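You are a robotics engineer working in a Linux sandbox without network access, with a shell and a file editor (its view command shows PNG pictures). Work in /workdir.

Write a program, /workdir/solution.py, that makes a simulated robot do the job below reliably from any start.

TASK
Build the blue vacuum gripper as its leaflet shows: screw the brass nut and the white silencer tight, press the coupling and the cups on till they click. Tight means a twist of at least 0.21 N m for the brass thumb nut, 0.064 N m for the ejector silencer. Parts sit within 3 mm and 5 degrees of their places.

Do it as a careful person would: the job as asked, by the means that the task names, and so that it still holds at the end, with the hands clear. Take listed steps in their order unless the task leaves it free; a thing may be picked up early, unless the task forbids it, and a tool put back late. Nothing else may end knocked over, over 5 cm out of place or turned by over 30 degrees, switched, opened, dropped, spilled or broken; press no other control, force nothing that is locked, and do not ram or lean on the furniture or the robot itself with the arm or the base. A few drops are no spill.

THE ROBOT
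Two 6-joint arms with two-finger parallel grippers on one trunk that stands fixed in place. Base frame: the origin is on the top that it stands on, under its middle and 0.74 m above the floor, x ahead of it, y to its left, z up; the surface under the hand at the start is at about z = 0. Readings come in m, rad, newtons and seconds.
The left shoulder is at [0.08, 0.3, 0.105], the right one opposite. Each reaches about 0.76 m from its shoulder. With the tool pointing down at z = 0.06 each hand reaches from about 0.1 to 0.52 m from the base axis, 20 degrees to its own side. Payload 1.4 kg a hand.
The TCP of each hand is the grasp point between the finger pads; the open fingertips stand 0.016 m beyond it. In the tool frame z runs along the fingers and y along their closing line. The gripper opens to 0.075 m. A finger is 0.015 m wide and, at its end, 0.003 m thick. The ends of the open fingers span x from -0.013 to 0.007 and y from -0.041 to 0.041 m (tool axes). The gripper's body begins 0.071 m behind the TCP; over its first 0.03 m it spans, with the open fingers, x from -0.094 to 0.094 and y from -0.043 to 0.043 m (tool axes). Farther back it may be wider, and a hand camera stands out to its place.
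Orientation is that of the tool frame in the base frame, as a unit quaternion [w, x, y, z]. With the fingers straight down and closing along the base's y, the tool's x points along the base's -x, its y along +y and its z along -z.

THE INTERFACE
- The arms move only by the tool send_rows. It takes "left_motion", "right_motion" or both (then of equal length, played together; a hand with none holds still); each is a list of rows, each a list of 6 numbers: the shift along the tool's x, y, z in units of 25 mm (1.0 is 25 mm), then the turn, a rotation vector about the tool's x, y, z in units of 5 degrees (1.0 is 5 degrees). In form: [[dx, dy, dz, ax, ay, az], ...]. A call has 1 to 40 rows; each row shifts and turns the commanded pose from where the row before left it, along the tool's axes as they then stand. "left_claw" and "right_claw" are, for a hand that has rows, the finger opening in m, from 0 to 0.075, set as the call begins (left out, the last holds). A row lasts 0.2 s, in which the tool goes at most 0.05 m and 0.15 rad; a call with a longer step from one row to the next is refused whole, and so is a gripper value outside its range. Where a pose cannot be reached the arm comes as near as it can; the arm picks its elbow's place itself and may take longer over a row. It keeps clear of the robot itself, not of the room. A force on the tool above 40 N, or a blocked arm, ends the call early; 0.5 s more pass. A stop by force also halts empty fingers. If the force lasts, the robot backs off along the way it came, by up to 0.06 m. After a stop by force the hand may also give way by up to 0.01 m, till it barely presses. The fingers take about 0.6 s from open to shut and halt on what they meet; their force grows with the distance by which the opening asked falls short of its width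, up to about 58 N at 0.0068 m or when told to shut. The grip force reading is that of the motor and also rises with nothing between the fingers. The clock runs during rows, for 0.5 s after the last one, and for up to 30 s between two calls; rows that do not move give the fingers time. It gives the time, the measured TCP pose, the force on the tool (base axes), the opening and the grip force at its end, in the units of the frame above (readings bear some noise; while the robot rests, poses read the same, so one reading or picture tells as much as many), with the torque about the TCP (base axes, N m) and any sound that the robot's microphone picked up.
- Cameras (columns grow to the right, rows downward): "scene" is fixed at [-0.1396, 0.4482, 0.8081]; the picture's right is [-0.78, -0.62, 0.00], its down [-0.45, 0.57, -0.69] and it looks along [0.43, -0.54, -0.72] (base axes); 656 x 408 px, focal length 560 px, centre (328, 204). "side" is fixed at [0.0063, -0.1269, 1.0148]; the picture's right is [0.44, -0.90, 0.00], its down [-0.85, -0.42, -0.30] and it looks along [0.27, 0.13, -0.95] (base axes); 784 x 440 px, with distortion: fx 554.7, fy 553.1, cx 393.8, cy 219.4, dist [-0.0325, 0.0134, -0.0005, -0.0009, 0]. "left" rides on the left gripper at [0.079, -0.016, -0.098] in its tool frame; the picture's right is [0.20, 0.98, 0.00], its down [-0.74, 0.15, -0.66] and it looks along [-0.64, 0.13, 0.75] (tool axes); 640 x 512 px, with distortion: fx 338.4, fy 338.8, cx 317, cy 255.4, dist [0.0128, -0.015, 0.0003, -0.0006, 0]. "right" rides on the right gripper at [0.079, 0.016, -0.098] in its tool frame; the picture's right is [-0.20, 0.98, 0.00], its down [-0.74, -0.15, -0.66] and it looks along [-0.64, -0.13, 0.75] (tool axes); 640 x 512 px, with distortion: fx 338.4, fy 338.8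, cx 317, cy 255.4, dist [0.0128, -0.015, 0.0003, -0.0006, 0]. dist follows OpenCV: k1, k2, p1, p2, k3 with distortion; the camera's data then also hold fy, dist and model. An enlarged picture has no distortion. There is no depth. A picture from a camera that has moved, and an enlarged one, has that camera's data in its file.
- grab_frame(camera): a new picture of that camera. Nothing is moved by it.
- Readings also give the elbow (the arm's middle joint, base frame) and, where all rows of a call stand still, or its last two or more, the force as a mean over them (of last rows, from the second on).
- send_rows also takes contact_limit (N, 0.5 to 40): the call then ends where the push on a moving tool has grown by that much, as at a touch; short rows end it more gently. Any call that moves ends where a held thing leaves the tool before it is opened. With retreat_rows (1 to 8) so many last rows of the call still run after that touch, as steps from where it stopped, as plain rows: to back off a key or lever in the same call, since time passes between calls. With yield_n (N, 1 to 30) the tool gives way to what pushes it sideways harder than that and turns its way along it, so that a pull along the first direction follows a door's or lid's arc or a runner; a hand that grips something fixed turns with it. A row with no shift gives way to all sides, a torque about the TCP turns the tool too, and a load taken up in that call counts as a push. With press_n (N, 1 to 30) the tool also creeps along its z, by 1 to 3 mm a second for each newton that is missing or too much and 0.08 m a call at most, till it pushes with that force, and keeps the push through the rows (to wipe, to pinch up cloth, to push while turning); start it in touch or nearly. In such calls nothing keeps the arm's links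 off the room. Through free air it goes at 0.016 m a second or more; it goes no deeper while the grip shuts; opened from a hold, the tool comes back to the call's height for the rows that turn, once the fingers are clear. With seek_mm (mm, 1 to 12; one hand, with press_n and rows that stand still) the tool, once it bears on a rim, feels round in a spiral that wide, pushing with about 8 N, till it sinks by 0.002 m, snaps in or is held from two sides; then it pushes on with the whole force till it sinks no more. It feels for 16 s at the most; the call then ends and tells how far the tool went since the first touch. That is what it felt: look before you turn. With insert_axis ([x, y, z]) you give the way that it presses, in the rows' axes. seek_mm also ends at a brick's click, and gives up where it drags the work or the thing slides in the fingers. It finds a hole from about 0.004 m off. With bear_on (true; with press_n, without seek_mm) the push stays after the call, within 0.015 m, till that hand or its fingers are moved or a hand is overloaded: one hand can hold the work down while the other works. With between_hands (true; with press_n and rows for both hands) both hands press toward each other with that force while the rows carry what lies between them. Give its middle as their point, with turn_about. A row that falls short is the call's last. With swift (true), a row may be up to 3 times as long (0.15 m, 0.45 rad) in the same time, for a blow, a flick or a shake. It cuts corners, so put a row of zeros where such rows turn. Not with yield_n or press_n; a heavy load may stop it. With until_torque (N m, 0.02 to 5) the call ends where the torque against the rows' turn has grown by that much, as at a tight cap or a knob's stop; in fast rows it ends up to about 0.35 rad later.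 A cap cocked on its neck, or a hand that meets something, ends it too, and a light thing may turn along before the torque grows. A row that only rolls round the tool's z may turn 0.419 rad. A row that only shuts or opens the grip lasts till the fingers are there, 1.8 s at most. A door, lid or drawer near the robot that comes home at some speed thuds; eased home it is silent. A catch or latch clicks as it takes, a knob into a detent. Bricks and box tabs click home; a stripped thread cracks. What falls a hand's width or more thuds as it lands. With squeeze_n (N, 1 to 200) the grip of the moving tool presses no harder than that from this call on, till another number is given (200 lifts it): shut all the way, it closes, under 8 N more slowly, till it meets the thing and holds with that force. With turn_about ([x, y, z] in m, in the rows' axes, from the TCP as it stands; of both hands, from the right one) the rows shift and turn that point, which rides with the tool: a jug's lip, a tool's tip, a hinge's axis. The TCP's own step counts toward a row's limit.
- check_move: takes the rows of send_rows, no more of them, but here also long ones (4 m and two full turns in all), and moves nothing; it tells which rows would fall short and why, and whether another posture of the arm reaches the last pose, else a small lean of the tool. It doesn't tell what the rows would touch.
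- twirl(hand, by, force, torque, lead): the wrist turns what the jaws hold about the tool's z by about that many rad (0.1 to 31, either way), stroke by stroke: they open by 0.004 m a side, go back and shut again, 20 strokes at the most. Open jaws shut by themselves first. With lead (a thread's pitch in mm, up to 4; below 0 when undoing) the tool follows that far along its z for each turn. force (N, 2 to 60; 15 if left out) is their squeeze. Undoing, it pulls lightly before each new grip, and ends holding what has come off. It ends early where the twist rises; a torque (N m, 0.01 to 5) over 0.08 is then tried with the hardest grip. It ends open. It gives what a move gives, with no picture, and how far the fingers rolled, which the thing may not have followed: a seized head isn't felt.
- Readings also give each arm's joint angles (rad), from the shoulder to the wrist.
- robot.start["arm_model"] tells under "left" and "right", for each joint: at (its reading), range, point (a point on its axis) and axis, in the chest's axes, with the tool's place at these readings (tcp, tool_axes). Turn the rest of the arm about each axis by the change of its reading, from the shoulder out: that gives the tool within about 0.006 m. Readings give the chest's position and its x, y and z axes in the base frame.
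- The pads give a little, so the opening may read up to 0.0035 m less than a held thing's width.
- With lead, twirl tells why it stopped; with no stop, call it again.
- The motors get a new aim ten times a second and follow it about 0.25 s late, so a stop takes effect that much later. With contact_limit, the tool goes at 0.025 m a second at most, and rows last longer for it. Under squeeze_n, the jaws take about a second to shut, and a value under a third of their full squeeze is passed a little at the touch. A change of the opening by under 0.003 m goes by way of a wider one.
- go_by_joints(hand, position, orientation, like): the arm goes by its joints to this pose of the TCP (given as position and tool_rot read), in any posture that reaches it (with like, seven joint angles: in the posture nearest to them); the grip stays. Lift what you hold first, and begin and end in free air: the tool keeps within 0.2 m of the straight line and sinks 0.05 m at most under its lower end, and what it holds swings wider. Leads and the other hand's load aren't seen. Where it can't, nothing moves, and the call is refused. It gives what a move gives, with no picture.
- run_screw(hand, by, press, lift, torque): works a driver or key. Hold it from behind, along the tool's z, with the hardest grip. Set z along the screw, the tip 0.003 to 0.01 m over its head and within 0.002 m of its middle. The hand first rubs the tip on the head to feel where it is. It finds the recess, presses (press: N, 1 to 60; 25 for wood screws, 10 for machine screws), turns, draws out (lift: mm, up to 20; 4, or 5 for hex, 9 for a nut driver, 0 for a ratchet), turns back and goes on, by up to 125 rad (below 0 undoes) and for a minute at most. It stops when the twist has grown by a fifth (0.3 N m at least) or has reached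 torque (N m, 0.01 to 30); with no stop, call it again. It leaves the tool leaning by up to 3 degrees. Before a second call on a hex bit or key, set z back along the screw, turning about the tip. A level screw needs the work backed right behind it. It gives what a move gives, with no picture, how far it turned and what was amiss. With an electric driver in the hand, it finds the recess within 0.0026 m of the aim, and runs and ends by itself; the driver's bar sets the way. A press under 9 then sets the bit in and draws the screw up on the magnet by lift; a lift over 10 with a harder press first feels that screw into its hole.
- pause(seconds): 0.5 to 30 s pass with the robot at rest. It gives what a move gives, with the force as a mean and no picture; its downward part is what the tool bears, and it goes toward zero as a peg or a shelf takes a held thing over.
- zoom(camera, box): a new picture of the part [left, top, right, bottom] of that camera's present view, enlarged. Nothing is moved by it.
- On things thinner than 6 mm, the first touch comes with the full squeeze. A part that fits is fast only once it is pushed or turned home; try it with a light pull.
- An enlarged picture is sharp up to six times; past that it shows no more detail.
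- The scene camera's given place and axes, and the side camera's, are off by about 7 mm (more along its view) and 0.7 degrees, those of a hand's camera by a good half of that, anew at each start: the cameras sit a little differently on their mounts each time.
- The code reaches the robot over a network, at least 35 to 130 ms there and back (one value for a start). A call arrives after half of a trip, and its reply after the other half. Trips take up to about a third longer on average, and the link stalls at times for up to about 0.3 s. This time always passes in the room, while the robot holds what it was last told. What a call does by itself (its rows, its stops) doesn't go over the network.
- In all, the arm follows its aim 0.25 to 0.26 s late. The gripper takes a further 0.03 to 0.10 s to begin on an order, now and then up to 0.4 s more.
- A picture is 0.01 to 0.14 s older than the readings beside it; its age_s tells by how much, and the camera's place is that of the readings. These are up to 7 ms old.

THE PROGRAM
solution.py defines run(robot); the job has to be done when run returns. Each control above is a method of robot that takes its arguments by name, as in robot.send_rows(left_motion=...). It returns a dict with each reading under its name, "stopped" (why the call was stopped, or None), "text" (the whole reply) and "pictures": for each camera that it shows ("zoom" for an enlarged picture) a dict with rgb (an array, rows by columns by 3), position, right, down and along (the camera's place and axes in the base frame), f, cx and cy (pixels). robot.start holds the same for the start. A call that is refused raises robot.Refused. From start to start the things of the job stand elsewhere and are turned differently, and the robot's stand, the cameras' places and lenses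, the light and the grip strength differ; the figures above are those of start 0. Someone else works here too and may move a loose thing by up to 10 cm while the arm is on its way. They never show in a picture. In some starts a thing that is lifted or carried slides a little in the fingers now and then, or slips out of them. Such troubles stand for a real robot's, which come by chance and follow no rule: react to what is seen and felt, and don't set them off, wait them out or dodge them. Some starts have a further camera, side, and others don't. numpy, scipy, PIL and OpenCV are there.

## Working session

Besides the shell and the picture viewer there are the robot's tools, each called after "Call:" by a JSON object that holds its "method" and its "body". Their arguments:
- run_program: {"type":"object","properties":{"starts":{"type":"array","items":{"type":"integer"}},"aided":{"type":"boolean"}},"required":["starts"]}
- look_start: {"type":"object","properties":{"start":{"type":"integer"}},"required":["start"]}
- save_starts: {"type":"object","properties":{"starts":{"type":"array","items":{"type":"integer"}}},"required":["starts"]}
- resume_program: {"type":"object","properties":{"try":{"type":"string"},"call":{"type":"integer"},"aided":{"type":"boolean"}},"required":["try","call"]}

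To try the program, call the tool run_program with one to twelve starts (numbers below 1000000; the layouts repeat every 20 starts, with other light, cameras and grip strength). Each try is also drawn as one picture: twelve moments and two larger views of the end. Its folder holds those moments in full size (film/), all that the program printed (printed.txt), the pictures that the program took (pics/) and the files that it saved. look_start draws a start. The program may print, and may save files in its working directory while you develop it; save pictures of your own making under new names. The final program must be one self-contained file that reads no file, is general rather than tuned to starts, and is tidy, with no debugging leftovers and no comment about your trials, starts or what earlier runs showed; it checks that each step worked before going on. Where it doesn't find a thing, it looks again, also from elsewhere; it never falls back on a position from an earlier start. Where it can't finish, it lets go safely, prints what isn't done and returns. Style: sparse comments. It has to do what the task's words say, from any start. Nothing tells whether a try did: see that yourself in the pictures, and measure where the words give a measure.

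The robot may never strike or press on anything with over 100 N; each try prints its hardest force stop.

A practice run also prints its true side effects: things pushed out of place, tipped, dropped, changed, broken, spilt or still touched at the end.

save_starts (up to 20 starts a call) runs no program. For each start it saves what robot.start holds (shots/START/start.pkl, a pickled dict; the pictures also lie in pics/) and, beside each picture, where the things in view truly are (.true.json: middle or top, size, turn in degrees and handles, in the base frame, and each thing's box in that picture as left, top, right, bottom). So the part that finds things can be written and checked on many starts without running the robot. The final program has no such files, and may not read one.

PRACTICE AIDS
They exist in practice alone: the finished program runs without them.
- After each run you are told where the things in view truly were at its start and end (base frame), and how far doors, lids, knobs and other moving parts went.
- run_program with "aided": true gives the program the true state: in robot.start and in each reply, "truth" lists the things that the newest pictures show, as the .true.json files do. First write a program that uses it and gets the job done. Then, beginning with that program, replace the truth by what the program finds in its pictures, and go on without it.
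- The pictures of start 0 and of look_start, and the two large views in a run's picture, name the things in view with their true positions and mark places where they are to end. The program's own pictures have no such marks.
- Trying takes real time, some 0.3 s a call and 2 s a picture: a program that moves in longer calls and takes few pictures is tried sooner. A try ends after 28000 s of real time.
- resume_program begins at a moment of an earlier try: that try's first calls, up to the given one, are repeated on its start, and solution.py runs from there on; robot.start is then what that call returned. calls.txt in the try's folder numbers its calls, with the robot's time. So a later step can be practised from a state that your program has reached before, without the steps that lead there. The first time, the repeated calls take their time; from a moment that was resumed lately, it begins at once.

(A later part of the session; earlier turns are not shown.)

```bash
cd /workdir && ls && wc -l dev/p*.py solution.py && ls runs | tail -30
```

```text
dev
pics
runs
shots
solution.py
start0
tmp
   316 dev/p1_geom.py
   323 dev/p2_vision.py
   366 dev/p3_arm.py
   322 dev/p4_cell.py
   660 dev/p5_job.py
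    12 dev/pick.py
  2053 solution.py
  4052 total
026_start36
026_start39
026_start72
026_start83
027_start0
027_start1
027_start4
027_start6
027_start7
027_start9
028_start101
028_start105
028_start110
028_start111
028_start37
028_start38
028_start57
028_start58
030_start122
030_start123
030_start124
030_start126
030_start127
030_start128
030_start129
030_start132
030_start133
030_start134
030_start135
030_start58
```

```bash
cd /workdir && cat dev/p1_geom.py
```

```text
"""Builds the four-cup vacuum gripper: stems, clamp plate, nut, silencer, coupling, cups."""
from dataclasses import dataclass, replace
from functools import partial
from itertools import product

import cv2
import numpy as np
from scipy.spatial import ConvexHull
from scipy.spatial.transform import Rotation

MM = 1e-3
DEG = np.pi / 180
AHEAD, SIDEWAYS, UP = np.eye(3)


class Trouble(Exception):
    """A step did not work and may be tried again."""


# ---------------------------------------------------------------- frames (most take stacks too)

SKEW = np.cross(np.eye(3), np.eye(3)[:, None]).reshape(3, 9)


def norm(vector):
    return np.sqrt(np.square(vector).sum(-1))


def unit(vector):
    return vector / np.maximum(norm(vector), 1e-12)[..., None]


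def skew(vector):
    return (vector @ SKEW).reshape(np.shape(vector)[:-1] + (3, 3))


def cross(a, b):
    return (skew(a) @ np.asarray(b)[..., None])[..., 0]


def rot(vector):
    angle = np.maximum(norm(vector), 1e-9)[..., None, None]
    k = skew(vector) / angle
    return np.eye(3) + np.sin(angle) * k + (1 - np.cos(angle)) * k @ k


def rotvec(turn):
    sine = turn.reshape(turn.shape[:-2] + (9,)) @ SKEW.T / 2
    size = np.maximum(norm(sine), 1e-12)
    return sine * (np.arctan2(size, (np.trace(turn, axis1=-2, axis2=-1) - 1) / 2) / size)[..., None]


def squared(axes):
    """The turn nearest to three rounded axes."""
    u, _, v = np.linalg.svd(np.array(axes).T)
    return u @ v


def swing(a, b):
    """The shortest turn that takes direction a to direction b."""
    axis = cross(a, b)
    return rot(unit(axis) * np.arctan2(norm(axis), np.dot(a, b)))


def frame(position=(0, 0, 0), turn=np.eye(3)):
    pose = np.zeros(np.broadcast_shapes(np.shape(position)[:-1], turn.shape[:-2]) + (4, 4))
    pose[..., :3, :3], pose[..., :3, 3], pose[..., 3, 3] = turn, position, 1
    return pose


def spun(angle, axis=UP):
    return frame(turn=rot(np.multiply.outer(angle, axis)))


def inverse(pose):
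    turn = pose[..., :3, :3].swapaxes(-1, -2)
    return frame(-(turn @ pose[..., :3, 3:])[..., 0], turn)


def apply(pose, points):
    points = np.asarray(points, float)
    origin = pose[..., None, :3, 3] if pose.ndim > 2 and points.ndim > 1 else pose[..., :3, 3]
    return points @ pose[..., :3, :3].swapaxes(-1, -2) + origin


def nudged(pose, step):
    """The pose shifted by step[:3] and turned about its origin by step[3:], in base axes."""
    return frame(pose[..., :3, 3] + step[..., :3], rot(step[..., 3:]) @ pose[..., :3, :3])


def shifted(pose, shift):
    return frame(pose[..., :3, 3] + shift, pose[..., :3, :3])


def difference(pose, origin):
    turn = pose[..., :3, :3] @ origin[..., :3, :3].swapaxes(-1, -2)
    return np.concatenate([pose[..., :3, 3] - origin[..., :3, 3], rotvec(turn)], -1)


def steps(start, goal, count):
    way = difference(goal, start)
    return list(nudged(start, np.linspace(way / count, way, count)))


def lean(pose):
    return np.arccos(np.clip(pose[..., 2, 2], -1, 1))


def attitude(pose):
    """0 for upright, 1 for lying, 2 for upside down."""
    return np.digitize(lean(pose), [40 * DEG, 140 * DEG])


def heading(pose):
    return np.arctan2(pose[..., 1, 0], pose[..., 0, 0])


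def flat_distance(a, b):
    return norm(a[..., :2, 3] - b[..., :2, 3])


def hand_pose(position, yaw, tilt=0.0):
    """Fingers down, the camera looking along yaw; a positive tilt points the fingers that way too."""
    return frame(position) @ spun(yaw) @ spun(np.pi - tilt, SIDEWAYS)


def grid(*ranges):
    return [values.ravel() for values in np.meshgrid(*ranges, indexing='ij')]


# ---------------------------------------------------------------- shapes

def line_edge(a, b, spacing=3 * MM):
    """An edge is rows of point and tangent."""
    count = max(2, int(norm(b - a) / spacing))
    share = (np.arange(count)[:, None] + 0.5) / count
    return np.c_[a + share * (b - a), np.tile(unit(b - a), (count, 1))]


def circle_edge(centre, radius, count=0):
    count = count or int(np.clip(radius / MM * 4, 12, 48))
    a = np.arange(count) * 2 * np.pi / count
    return np.c_[centre + radius * np.c_[np.cos(a), np.sin(a), 0 * a], -np.sin(a), np.cos(a), 0 * a]


class Block:
    """A convex solid."""

    def __init__(self, corners, edges=None, colour=None):
        self.corners = np.array(corners, float)
        self.planes = np.unique(ConvexHull(self.corners).equations.round(9), axis=0)
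        self.centre = self.corners.mean(0)
        self.reach = norm(self.corners - self.centre).max()
        self.height = self.corners[:, 2].max()
        self.lines = edges
        self.pieces = [(self.corners, colour)]

    def gap(self, points):
        return (points @ self.planes[:, :3].T + self.planes[:, 3]).max(-1)

    def contains(self, points):
        return self.gap(points) < -0.2 * MM

    def edges(self, eye):
        return self.lines

    def rests(self):
        return spun(np.arange(0, 180, 10) * DEG)


def box(x, y, z, holes=(), colour=None):
    """A box from ranges in mm, with the outline of its top and of the holes (x, y, radius) in it."""
    ring = np.array([(x[0], y[0], z[1]), (x[1], y[0], z[1]), (x[1], y[1], z[1]), (x[0], y[1], z[1])]) * MM
    edges = [line_edge(ring[i - 1], ring[i]) for i in range(4)]
    edges += [circle_edge(np.array([a, b, z[1]]) * MM, r * MM) for a, b, r in holes]
    return Block(np.r_[ring, ring - UP * (z[1] - z[0]) * MM], np.vstack(edges), colour)


class Lathe:
    """A solid of revolution: its profile is (radius, height) in mm, from the foot up."""

    def __init__(self, profile, rims=(), marks=(), colours=((np.inf, None),)):
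        self.radii, self.heights = np.array(profile, float).T * MM
        self.radius, self.height = self.radii.max(), self.heights[-1]
        self.centre = UP * self.height / 2
        self.reach = np.hypot(self.radius, self.height / 2)
        rings = [(self.radii[i], self.heights[i]) for i in rims] + [(r * MM, z * MM) for r, z in marks]
        self.rings = [circle_edge(UP * z, r) for r, z in rings]
        self.steps = np.flatnonzero(np.diff(self.heights) > 0)
        self.pieces = []
        for i in self.steps:
            ends = [circle_edge(UP * self.heights[k], self.radii[k], 20)[:, :3] for k in (i, i + 1)]
            colour = next(name for top, name in colours if self.heights[i] < top * MM - 1e-6)
            self.pieces.append((np.vstack(ends), colour))
        self.corners = np.vstack([points for points, _ in self.pieces])

    def gap(self, points):
        i, z = self.steps, points[..., 2:]
        out = norm(points[..., :2])[..., None] - np.maximum(self.radii[i], self.radii[i + 1])
        over = np.maximum(self.heights[i] - z, z - self.heights[i + 1])
        return (np.hypot(np.maximum(out, 0), np.maximum(over, 0)) + np.minimum(np.maximum(out, over), 0)).min(-1)

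    def contains(self, points):
        z = points[..., 2]
        inside = norm(points[..., :2]) < np.interp(z, self.heights, self.radii) - 0.1 * MM
        return inside & (z > self.heights[0] + 0.1 * MM) & (z < self.height - 0.1 * MM)

    def edges(self, eye):
        found = list(self.rings)
        for i in np.flatnonzero(np.diff(self.heights) > 1.9 * MM):
            (r0, r1), (z0, z1) = self.radii[i:i + 2], self.heights[i:i + 2]
            cosine = (r0 + (r1 - r0) / (z1 - z0) * (eye[2] - z0)) / max(np.hypot(*eye[:2]), 1e-6)
            if abs(cosine) < 0.95:
                for angle in np.arctan2(eye[1], eye[0]) + np.arccos(cosine) * np.array([1, -1]):
                    out = np.array([np.cos(angle), np.sin(angle), 0])
                    found.append(line_edge(out * r0 + UP * z0, out * r1 + UP * z1, MM))
        return np.vstack(found)

    def rests(self):
        """The poses in which it can lie with its middle over the origin, the upright one first."""
        section = np.r_[np.c_[self.radii, self.heights], np.c_[-self.radii, self.heights]] - self.centre[1:]
        hull, poses = ConvexHull(section), []
        for ends, (out, along, offset) in sorted(zip(hull.simplices, hull.equations), key=lambda side: side[1][1]):
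            span = section[ends] @ [-along, out]
            if out > -1e-6 and span.min() < 0 < span.max() and np.ptp(span) > 7 * MM:
                pose = frame(-offset * UP) @ spun(np.arctan2(out, -along), SIDEWAYS) @ frame(-self.centre)
                poses += list(spun(np.arange(0, 360, 15 if out > 0.1 else 360) * DEG) @ pose)
        return np.array(poses)


class Balls:
    def __init__(self, centres, radii):
        self.centres, self.radii = centres, radii
        self.centre = centres.mean(0)
        self.reach = (norm(centres - self.centre) + radii).max()
        shell = unit(np.array(grid(*[(-1, 0, 1)] * 3)).T)
        self.pieces = [(centre + 1.05 * radius * shell, None) for centre, radius in zip(centres, radii)]

    def gap(self, points):
        return (norm(points[..., None, :] - self.centres) - self.radii).min(-1)


@dataclass(eq=False)
class Thing:
    name: str
    shape: object
    pose: np.ndarray
    score: float = 0.0

    @property
    def middle(self):
        return apply(self.pose, self.shape.centre)

    @property
    def top(self):
        return apply(self.pose, self.shape.corners)[:, 2].max()

    def at(self, pose):
        return Thing(self.name, self.shape, pose, self.score)


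def clearance(points, radii, things, floor=0.0, most=30 * MM):
    """For each set of balls, the least gap to the things or to a floor."""
    gaps = np.minimum(points[..., 2] - radii - floor, most)
    for thing in things:
        near = norm(points - thing.middle) < thing.shape.reach + radii + most
        if near.any():
            gap = thing.shape.gap(apply(inverse(thing.pose), points[near])) - np.broadcast_to(radii, near.shape)[near]
            gaps[near] = np.minimum(gaps[near], gap)
    return gaps.min(-1)


def leaflet(foot, right, left):
    """A card that leans back from its foot, with its prop."""
    corners = [(foot + x, y, z) for y in (right, left) for x, z in ((0, -44), (130, 225), (205, -44))]
    return Thing('leaflet', Block(np.array(corners) * MM), frame())


SOCKETS = [(x, y) for x in (17, -17) for y in (45, -45)]
PORT_Y = 86
BODY_TOP = 44 * MM

SHAPES = {
    'stem': Lathe([(4, 0), (5, 1), (5, 12), (9, 12), (9, 17), (6, 17), (6, 35.5), (4.8, 39), (3.5, 39), (3.5, 46),
                   (2.5, 47)], rims=(1, 3, 4, 7), marks=[(1.5, 47)], colours=[(99, 'brass')]),
    'plate': box((-28, 28), (-58, 58), (0, 9), [(x, y, 6.5) for x, y in SOCKETS] + [(0, 0, 4.5)], 'pale'),
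    'nut': Lathe([(8, 0), (8, 4.5), (14.4, 4.5), (14.4, 15)], rims=(0, 2, 3), marks=[(4.5, 15), (4.5, 0)],
                 colours=[(99, 'brass')]),
    'coupling': Lathe([(8.1, 0), (8.45, 0.4), (8.45, 19.3), (6, 19.3), (6, 20.3), (7.5, 20.3), (7.5, 23.3), (7, 23.9)],
                      rims=(1, 2, 5, 6), marks=[(2.95, 23.9), (4.25, 0)], colours=[(20, 'dark'), (99, 'blue')]),
    'silencer': Lathe([(9, 0), (9, 9.5), (8.6, 9.5), (8.6, 27), (7.1, 29)], rims=(0, 2, 3, 4),
                      colours=[(9.5, 'dark'), (99, 'pale')]),
    'cup': Lathe([(9, 0), (9, 10), (12.5, 14), (12.5, 15), (9, 19), (13, 23), (13, 24)], rims=(0, 2, 5, 6),
                 colours=[(99, 'orange')]),
    'rack': box((-40, 40), (-40, 40), (0, 18), colour='pale'),
}
FLAT = ('plate', 'rack')
RESTS = {name: shape.rests() for name, shape in SHAPES.items()}

# The body and what stands around it, in the frame of the middle of the body's top.
BODY = [
    Thing('body', box((-33, 33), (-100, 100), (-18, 0), [(x, y, 5.4) for x, y in SOCKETS]), frame()),
    Thing('stud', Lathe([(3.9, 0), (3.9, 23.5), (3, 25)], rims=(2,)), frame()),
    Thing('nipple', Lathe([(9, 0), (9, 1.5), (8, 3), (4, 3), (4, 11.5), (2.7, 13)], marks=[(1.9, 13)]),
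          frame([0, PORT_Y * MM, 0])),
    Thing('port', Lathe([(9, 0), (9, 1.5), (8, 3), (3.9, 3), (3.9, 9), (3, 11)], rims=(5,)),
          frame([0, -PORT_Y * MM, 0])),
]
STAND = [Thing('stand', box(*ranges), frame())
         for ranges in (((-51, 51), (-70, 70), (-44, -33)), ((-28, 28), (-28, 28), (-33, -18)))]
NEIGHBOURS = [Thing('neighbour', box(*ranges), frame())
              for ranges in (((-250, 190), (345, 900), (-44, 10)), ((-500, -30), (-900, -372), (-44, 35)))]
NEIGHBOURS += [leaflet(-46, -885, -413), leaflet(170, 408, 875)]
TAPES = np.array([-323, 311]) * MM
POLE = Thing('pole', Lathe([(50, 0), (50, 40), (42, 40), (42, 85), (24, 85), (24, 900)]), frame())
BACK = Thing('back', box((-400, -35), (-130, 130), (0, 600)), frame())  # no arm reaches round the pole
```

```bash
cd /workdir && cat dev/p2_vision.py
```

```text
# ---------------------------------------------------------------- seeing

class View:
    """A picture with the pose of its camera."""

    def __init__(self, picture, pose=None):
        axes = [picture['right'], picture['down'], picture['along']]
        self.pose = frame(picture['position'], squared(axes)) if pose is None else pose
        self.focal = np.array([picture['f'], picture.get('fy', picture['f'])])
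        self.centre = np.array([picture['cx'], picture['cy']])
        self.dist = np.array(picture.get('dist', np.zeros(5)))
        self.size = np.array(picture['rgb'].shape[1::-1])
        smooth = cv2.GaussianBlur(picture['rgb'].astype(np.float32), (0, 0), 0.7)
        red, green, blue = np.moveaxis(np.log(smooth + 8), -1, 0)
        self.tones = np.dstack([(red + green + blue) / 3, red - green, blue - green])
        self.signal = np.sqrt(smooth + 8)

    @property
    def eye(self):
        return self.pose[:3, 3]

    def bend(self, n):
        k1, k2, p1, p2, k3 = self.dist
        x, y = n[..., 0], n[..., 1]
        r = np.minimum(x * x + y * y, 2.0)
        gain = 1 + r * (k1 + r * (k2 + r * k3))
        return np.stack([x * gain + 2 * p1 * x * y + p2 * (r + 2 * x * x),
                         y * gain + 2 * p2 * x * y + p1 * (r + 2 * y * y)], -1)

    def depth(self, points):
        return (points - self.eye) @ self.pose[:3, 2]

    def pixel(self, points):
        local = (points - self.eye) @ self.pose[:3, :3]
        return self.bend(np.clip(local[..., :2] / np.maximum(local[..., 2:], 5 * MM), -9, 9)) * self.focal + self.centre

    def ray(self, pixels):
        target = (np.asarray(pixels, float) - self.centre) / self.focal
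        n = target
        for _ in range(4):
            n = n + target - self.bend(n)
        return np.concatenate([n, np.ones_like(n[..., :1])], -1) @ self.pose[:3, :3].T

    def on_level(self, pixels, height):
        ray = self.ray(pixels)
        return self.eye + ray * (height - self.eye[2]) / np.minimum(ray[..., 2:], -1e-3)

    def shows(self, pixels, border=3):
        return ((pixels > border) & (pixels < self.size - 1 - border)).all(-1)

    def lookup(self, mask, points, border=3):
        """Which of the points fall on the mask."""
        pixels = self.pixel(points)
        u, v = np.moveaxis(np.clip(pixels, 0, self.size - 1).astype(int), -1, 0)
        return self.shows(pixels, border) & (self.depth(points) > 0.05) & mask[v, u]

    def scale(self, point):
        """Pixels to the metre at that point."""
        return self.focal[0] / max(self.depth(point), 0.02)

    def colours(self):
        light, red, blue = np.moveaxis(cv2.GaussianBlur(self.tones, (0, 0), 0.6), -1, 0)
        mat = (red < -0.22) & (red > -0.65) & (blue < 0.05) & (blue > -0.35)
        level = 4.6
        if (mat & (light > 4)).mean() > 0.05:
            level, mat_red, mat_blue = np.median(self.tones[mat & (light > 4)], axis=0)
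            red, blue = red - mat_red - 0.38, blue - mat_blue - 0.13
        warm = red + 0.5 * blue
        dark = light < level - 0.8
        return {'brass': (blue < -0.42) & (warm < 0),
                'orange': (red > 0.3) & (warm >= 0),
                'blue': (blue > 0.17) & (red < -0.4),
                'pale': (np.abs(red + 0.03) < 0.17) & (np.abs(blue) < 0.2) & (light > level - 0.6),
                'dark': dark,
                'mat': (np.abs(red + 0.38) < 0.15) & (np.abs(blue + 0.13) < 0.17) & ~dark}

    def draw(self, canvas, points, value=1, corner=(0, 0)):
        if len(points):
            hull = cv2.convexHull(((self.pixel(points) - corner) * 8).round().astype(np.int32))
            cv2.fillConvexPoly(canvas, hull, value, shift=3)

    def cover(self, things, margin=0):
        canvas = np.zeros(self.size[::-1], np.uint8)
        for thing in things:
            for points, _ in thing.shape.pieces:
                self.draw(canvas, in_front(self, apply(thing.pose, points)))
        return cv2.dilate(canvas, np.ones((2 * margin + 1,) * 2, np.uint8)) > 0


def in_front(view, points, near=0.02):
    """The corners of a convex solid, cut off where it reaches behind the camera."""
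    depth = view.depth(points) - near
    front, back = points[depth > 0], points[depth <= 0]
    share = (depth[depth > 0][:, None] / (depth[depth > 0][:, None] - depth[depth <= 0]))[..., None]
    return np.r_[front, (front[:, None] + share * (back - front[:, None])).reshape(-1, 3)]


def sample(image, pixels):
    pixels = pixels.astype(np.float32)
    return cv2.remap(image, pixels[..., 0], pixels[..., 1], cv2.INTER_LINEAR, borderMode=cv2.BORDER_REPLICATE)


def hidden(points, eye, things, margin=0.0):
    """Which points lie behind one of the things, seen from the eye."""
    covered = np.zeros(len(points), bool)
    way = unit(eye - points)
    for thing in things:
        along = ((thing.middle - points) * way).sum(1)
        miss = norm(points + along[:, None] * way - thing.middle)
        reach = thing.shape.reach + margin
        near = np.flatnonzero(~covered & (miss < reach) & (along > -reach))
        if len(near):
            first = np.maximum(along[near] - reach, 0.4 * MM + 2 * margin)
            last = np.minimum(along[near] + reach, norm(eye - points[near]))
            steps = first[:, None] + (last - first)[:, None] * np.linspace(0, 1, 60)
            local = apply(inverse(thing.pose), points[near, None] + steps[..., None] * way[near, None])
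            inside = thing.shape.gap(local) < margin if margin else thing.shape.contains(local)
            covered[near] = inside.any(1)
    return covered


def outline(view, things, others):
    """The visible edges of the things: points, their pixels and the normals in the picture."""
    points, ahead = [], []
    for thing in things:
        edges = thing.shape.edges(apply(inverse(thing.pose), view.eye))
        points.append(apply(thing.pose, edges[:, :3]))
        ahead.append(apply(thing.pose, edges[:, :3] + 0.1 * MM * edges[:, 3:]))
    points, ahead = np.vstack(points), np.vstack(ahead)
    pixels = view.pixel(points)
    keep = view.shows(pixels) & (view.depth(points) > 0.03)
    keep[keep] = ~hidden(points[keep], view.eye, things)
    keep[keep] = ~hidden(points[keep], view.eye, others, 0.8 * MM)
    tangents = unit(view.pixel(ahead[keep]) - pixels[keep])
    return points[keep], pixels[keep], tangents[:, ::-1] * [-1, 1]


def best_shift(view, pixels, normals, reach):
    """The shift in the picture, up to reach pixels, that lays an outline on the most edges, and its worth."""
    step = max(1.0, reach / 14)
    signal = cv2.GaussianBlur(view.signal, (0, 0), 0.6 * step)
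    grid = np.arange(-reach, reach + 0.1, step)
    shifts = np.stack(np.meshgrid(grid, grid), -1).reshape(-1, 2)
    spots = pixels + shifts[:, None]
    change = norm(sample(signal, spots + normals * step) - sample(signal, spots - normals * step))
    score = (change / (change + 1.0)).mean(1) * (1 - 0.1 * (shifts ** 2).sum(1) / reach ** 2)
    return shifts[np.argmax(score)], score.max()


def find_edges(view, pixels, normals, reach):
    """For each point, the offset along its normal of the likeliest edge, and that edge's strength."""
    offsets = np.arange(-int(reach) - 2, int(reach) + 2.1, 0.5)
    spots = pixels[:, None] + normals[:, None] * offsets[:, None]
    side = normals[:, None, ::-1] * [-1, 1]
    profile = sum(sample(view.signal, spots + k * side) for k in (-1.5, 0, 1.5)) / 3
    change = norm(profile[:, 4:] - profile[:, :-4])
    left, mid, right = change[:, :-2], change[:, 1:-1], change[:, 2:]
    offsets = offsets[3:-3]
    worth = np.sqrt(mid) * ((mid >= left) & (mid > right)) * np.exp(-0.7 * (offsets / reach) ** 2)
    k = np.argmax(worth, axis=1)
    a, b, c = (values[np.arange(len(k)), k] for values in (left, mid, right))
    between = np.clip(0.25 * (a - c) / np.minimum(a - 2 * b + c, -1e-6), -0.25, 0.25)
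    return offsets[k] + between, b * (worth.max(1) > 0)


@dataclass
class Fit:
    pose: np.ndarray
    support: float
    count: int
    information: np.ndarray


def fit_pose(views, things, others=(), search=4 * MM, spread=(4 * MM, 4 * DEG), first=1.5 * MM):
    """Lays the edges of rigidly joined things on the pictures and gives the pose of the first."""
    start = pose = things[0].pose
    origin = inverse(start)
    prior = np.diag(1 / np.repeat(spread, 3) ** 2) if len(spread) == 2 else np.diag(1 / np.square(spread))

    def outlines():
        return [(view, *outline(view, placed(things, pose @ origin), others)) for view in views]

    view, points, pixels, normals = outlines()[0]
    if search and len(points) > 8:
        middle = points.mean(0)
        shift = best_shift(view, pixels, normals, search * view.scale(middle))[0] / view.scale(middle)
        start = pose = shifted(pose, view.pose[:3, :2] @ shift)
    support, count, information = 0.0, 0, np.zeros((6, 6))
    for reach in first * np.array([1, 0.6, 0.35, 0.2, 0.2]):
        matches = []
        for view, points, pixels, normals in outlines():
            if len(points):
                span = max(reach * view.scale(points.mean(0)), 1.5)
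                offsets, strength = find_edges(view, pixels, normals, span)
                matches.append((view, apply(inverse(pose), points), pixels + normals * offsets[:, None], normals,
                                np.clip(strength / 0.4 - 0.4, 0, 1), np.full(len(points), max(span / 3, 0.5))))
        if sum(len(match[1]) for match in matches) < 12:
            return Fit(pose, 0.0, 0, information)
        trust, width = (np.concatenate([match[k] for match in matches]) for k in (4, 5))

        def errors(at):
            return np.concatenate([((v.pixel(apply(at, local)) - seen) * n).sum(1) for v, local, seen, n, *_ in matches])

        slope = (np.array([errors(at) for at in nudged(pose, np.eye(6) * 1e-6)]) - errors(pose)).T / 1e-6
        for _ in range(4):
            error = errors(pose)
            weight = trust / (1 + (error / width) ** 2) ** 2 / (3 * width) ** 2
            information = slope.T @ (weight[:, None] * slope)
            pull = slope.T @ (weight * error) + prior @ difference(pose, start)
            pose = nudged(pose, -np.linalg.solve(information + prior, pull))
        good = (trust > 0.3) & (np.abs(errors(pose)) < 1.5 * width)
        support, count = good.mean(), int(good.sum())
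    return Fit(pose, support, count, information)


def search_pose(view, things, others):
    """As fit_pose, from a guess that may be centimetres and some degrees off."""
    start = things[0].pose
    points, _, normals = outline(view, things, others)
    if len(points) < 30:
        return Fit(start, 0.0, 0, np.zeros((6, 6)))
    scale, guesses = view.scale(points.mean(0)), []
    for yaw, nearer in zip(*grid(np.arange(-9, 10, 3) * DEG, [-14 * MM, 0, 14 * MM])):
        pose = nudged(start, np.r_[unit(view.eye - points.mean(0)) * nearer, UP * yaw])
        shift, worth = best_shift(view, view.pixel(apply(pose @ inverse(start), points[::2])), normals[::2], 28 * MM * scale)
        guesses.append((worth, shifted(pose, view.pose[:3, :2] @ shift / scale)))
    fits = []
    for _, pose in sorted(guesses, key=lambda guess: -guess[0])[:8]:
        for first in (7 * MM, 3 * MM):
            fit = fit_pose([view], placed(things, pose @ inverse(start)), others, 0, (10 * MM, 4 * DEG), first)
            pose = fit.pose
        fits.append(fit)
        if fit.support > 0.7:
            break
    return max(fits, key=lambda fit: fit.support)


def edge_worth(view, signal, thing, others, step):
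    """How strongly a blurred picture changes across the thing's outline."""
    _, pixels, normals = outline(view, [thing], others)
    if len(pixels) < 12:
        return 0.0
    change = norm(np.subtract(*sample(signal, np.array([pixels + normals * step, pixels - normals * step]))))
    return (change / (change + 1.0)).mean()


def placed(things, pose):
    return [thing.at(pose @ thing.pose) for thing in things]


def silhouette(view, thing, corner, size):
    """For each of the thing's colours, where it shows in a window of the picture."""
    canvas = np.zeros(size[::-1], np.uint8)
    pieces = [(apply(thing.pose, points), colour) for points, colour in thing.shape.pieces]
    names = sorted({colour for _, colour in pieces})
    for points, colour in sorted(pieces, key=lambda piece: -norm(piece[0].mean(0) - view.eye)):
        view.draw(canvas, points, names.index(colour) + 1, corner)
    return {name: canvas == k + 1 for k, name in enumerate(names)}


def match(view, colours, free, thing, middle, extent):
    """Slides a resting part over a blob of colour; gives how well it explains it, and where."""
    level = thing.middle[2]
    thing = thing.at(shifted(thing.pose, view.on_level(middle, level) - thing.middle))
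    pixels = view.pixel(apply(thing.pose, thing.shape.corners))
    corner, size = np.floor(pixels.min(0)).astype(int) - 1, np.ceil(np.ptp(pixels, axis=0)).astype(int) + 3
    if size.max() > 500:
        return -np.inf, thing
    slide = np.maximum(np.abs(extent - size) // 2, size // 4) + 3
    window = np.stack(np.meshgrid(*[np.arange(c - s, c + n + s) for c, n, s in zip(corner, size, slide)]), -1)
    inside = view.shows(window, 0)
    x, y = np.moveaxis(np.clip(window, 0, view.size - 1), -1, 0)
    gain = 0
    for colour, mask in silhouette(view, thing, corner, size).items():
        worth = np.where(colours[colour][y, x], 1, np.where(colours['mat'][y, x], -1, -0.2)) * (inside & free[y, x])
        gain = gain + cv2.matchTemplate(worth.astype(np.float32), mask.astype(np.float32), cv2.TM_CCORR)
    _, best, _, at = cv2.minMaxLoc(gain)
    thing.pose = shifted(thing.pose, view.on_level(view.pixel(thing.middle) + at - slide, level) - thing.middle)
    return best * (1.12 if lean(thing.pose) < 0.1 else 1), thing


KINDS = {'pale': ('plate', 'rack', 'silencer'), 'orange': ('cup',), 'brass': ('stem', 'nut'),
         'blue': ('coupling',), 'dark': ('coupling',)}


def spot(view, colours, free, ground):
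    """The parts that stand out from the ground, as far as the free pixels of a picture show them."""
    found, free = [], free.copy()
    for colour, names in KINDS.items():
        left = (cv2.morphologyEx(colours[colour].astype(np.uint8), cv2.MORPH_OPEN, np.ones((3, 3))) > 0) & ground
        for _ in range(12):
            count, labels, stats, centres = cv2.connectedComponentsWithStats((left & free).astype(np.uint8))
            areas = [stats[k, 4] / view.scale(view.on_level(centres[k], 0.015)) ** 2 * (stats[k, 4] > 20)
                     for k in range(1, count)]
            if max(areas, default=0) < (8 * MM) ** 2:
                break
            blob = labels == np.argmax(areas) + 1
            pixels = np.argwhere(blob)[:, ::-1]
            extent, usable = np.ptp(pixels, axis=0), free & ground if colour == 'pale' else free
            tries = [match(view, colours, usable, Thing(name, SHAPES[name], rest), pixels.mean(0), extent)
                     for name in names for rest in RESTS[name]]
            tries = [match(view, colours, usable, thing, view.pixel(thing.middle), extent)
                     for _, thing in sorted(tries, key=lambda result: -result[0])[:8]]
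            thing = max(tries, key=lambda result: result[0])[1]
            shown = silhouette(view, thing, (0, 0), view.size)
            whole = np.any(list(shown.values()), axis=0)
            grown = cv2.dilate(whole.astype(np.uint8), np.ones((7, 7))) > 0
            right, area = np.array([((mask & usable & colours[name]).sum(), (mask & usable).sum())
                                    for name, mask in shown.items()]).T
            visible = (whole & usable).sum() / max(whole.sum(), 1)
            in_frame = view.shows(view.pixel(apply(thing.pose, thing.shape.corners)), 0).mean()
            fill = right.sum() / max(area.sum(), 1) * (right >= 0.25 * area).all()
            spill = (colours[colour] & ground & grown & ~whole).sum() / max((grown & ~whole).sum(), 1)
            note('blob', colour, thing.name, round(lean(thing.pose) / DEG), thing.middle, np.array([fill, spill, visible, in_frame]), level=2)  #D
            if fill > 0.55 and spill < 0.45 and visible * in_frame > 0.6:
                thing.score = fill * (visible * in_frame) ** 2 * view.scale(thing.middle) * MM
                found.append(thing)
                free &= ~grown
            if thing not in found or not (blob & whole).any():
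                left &= ~blob
    return found
```

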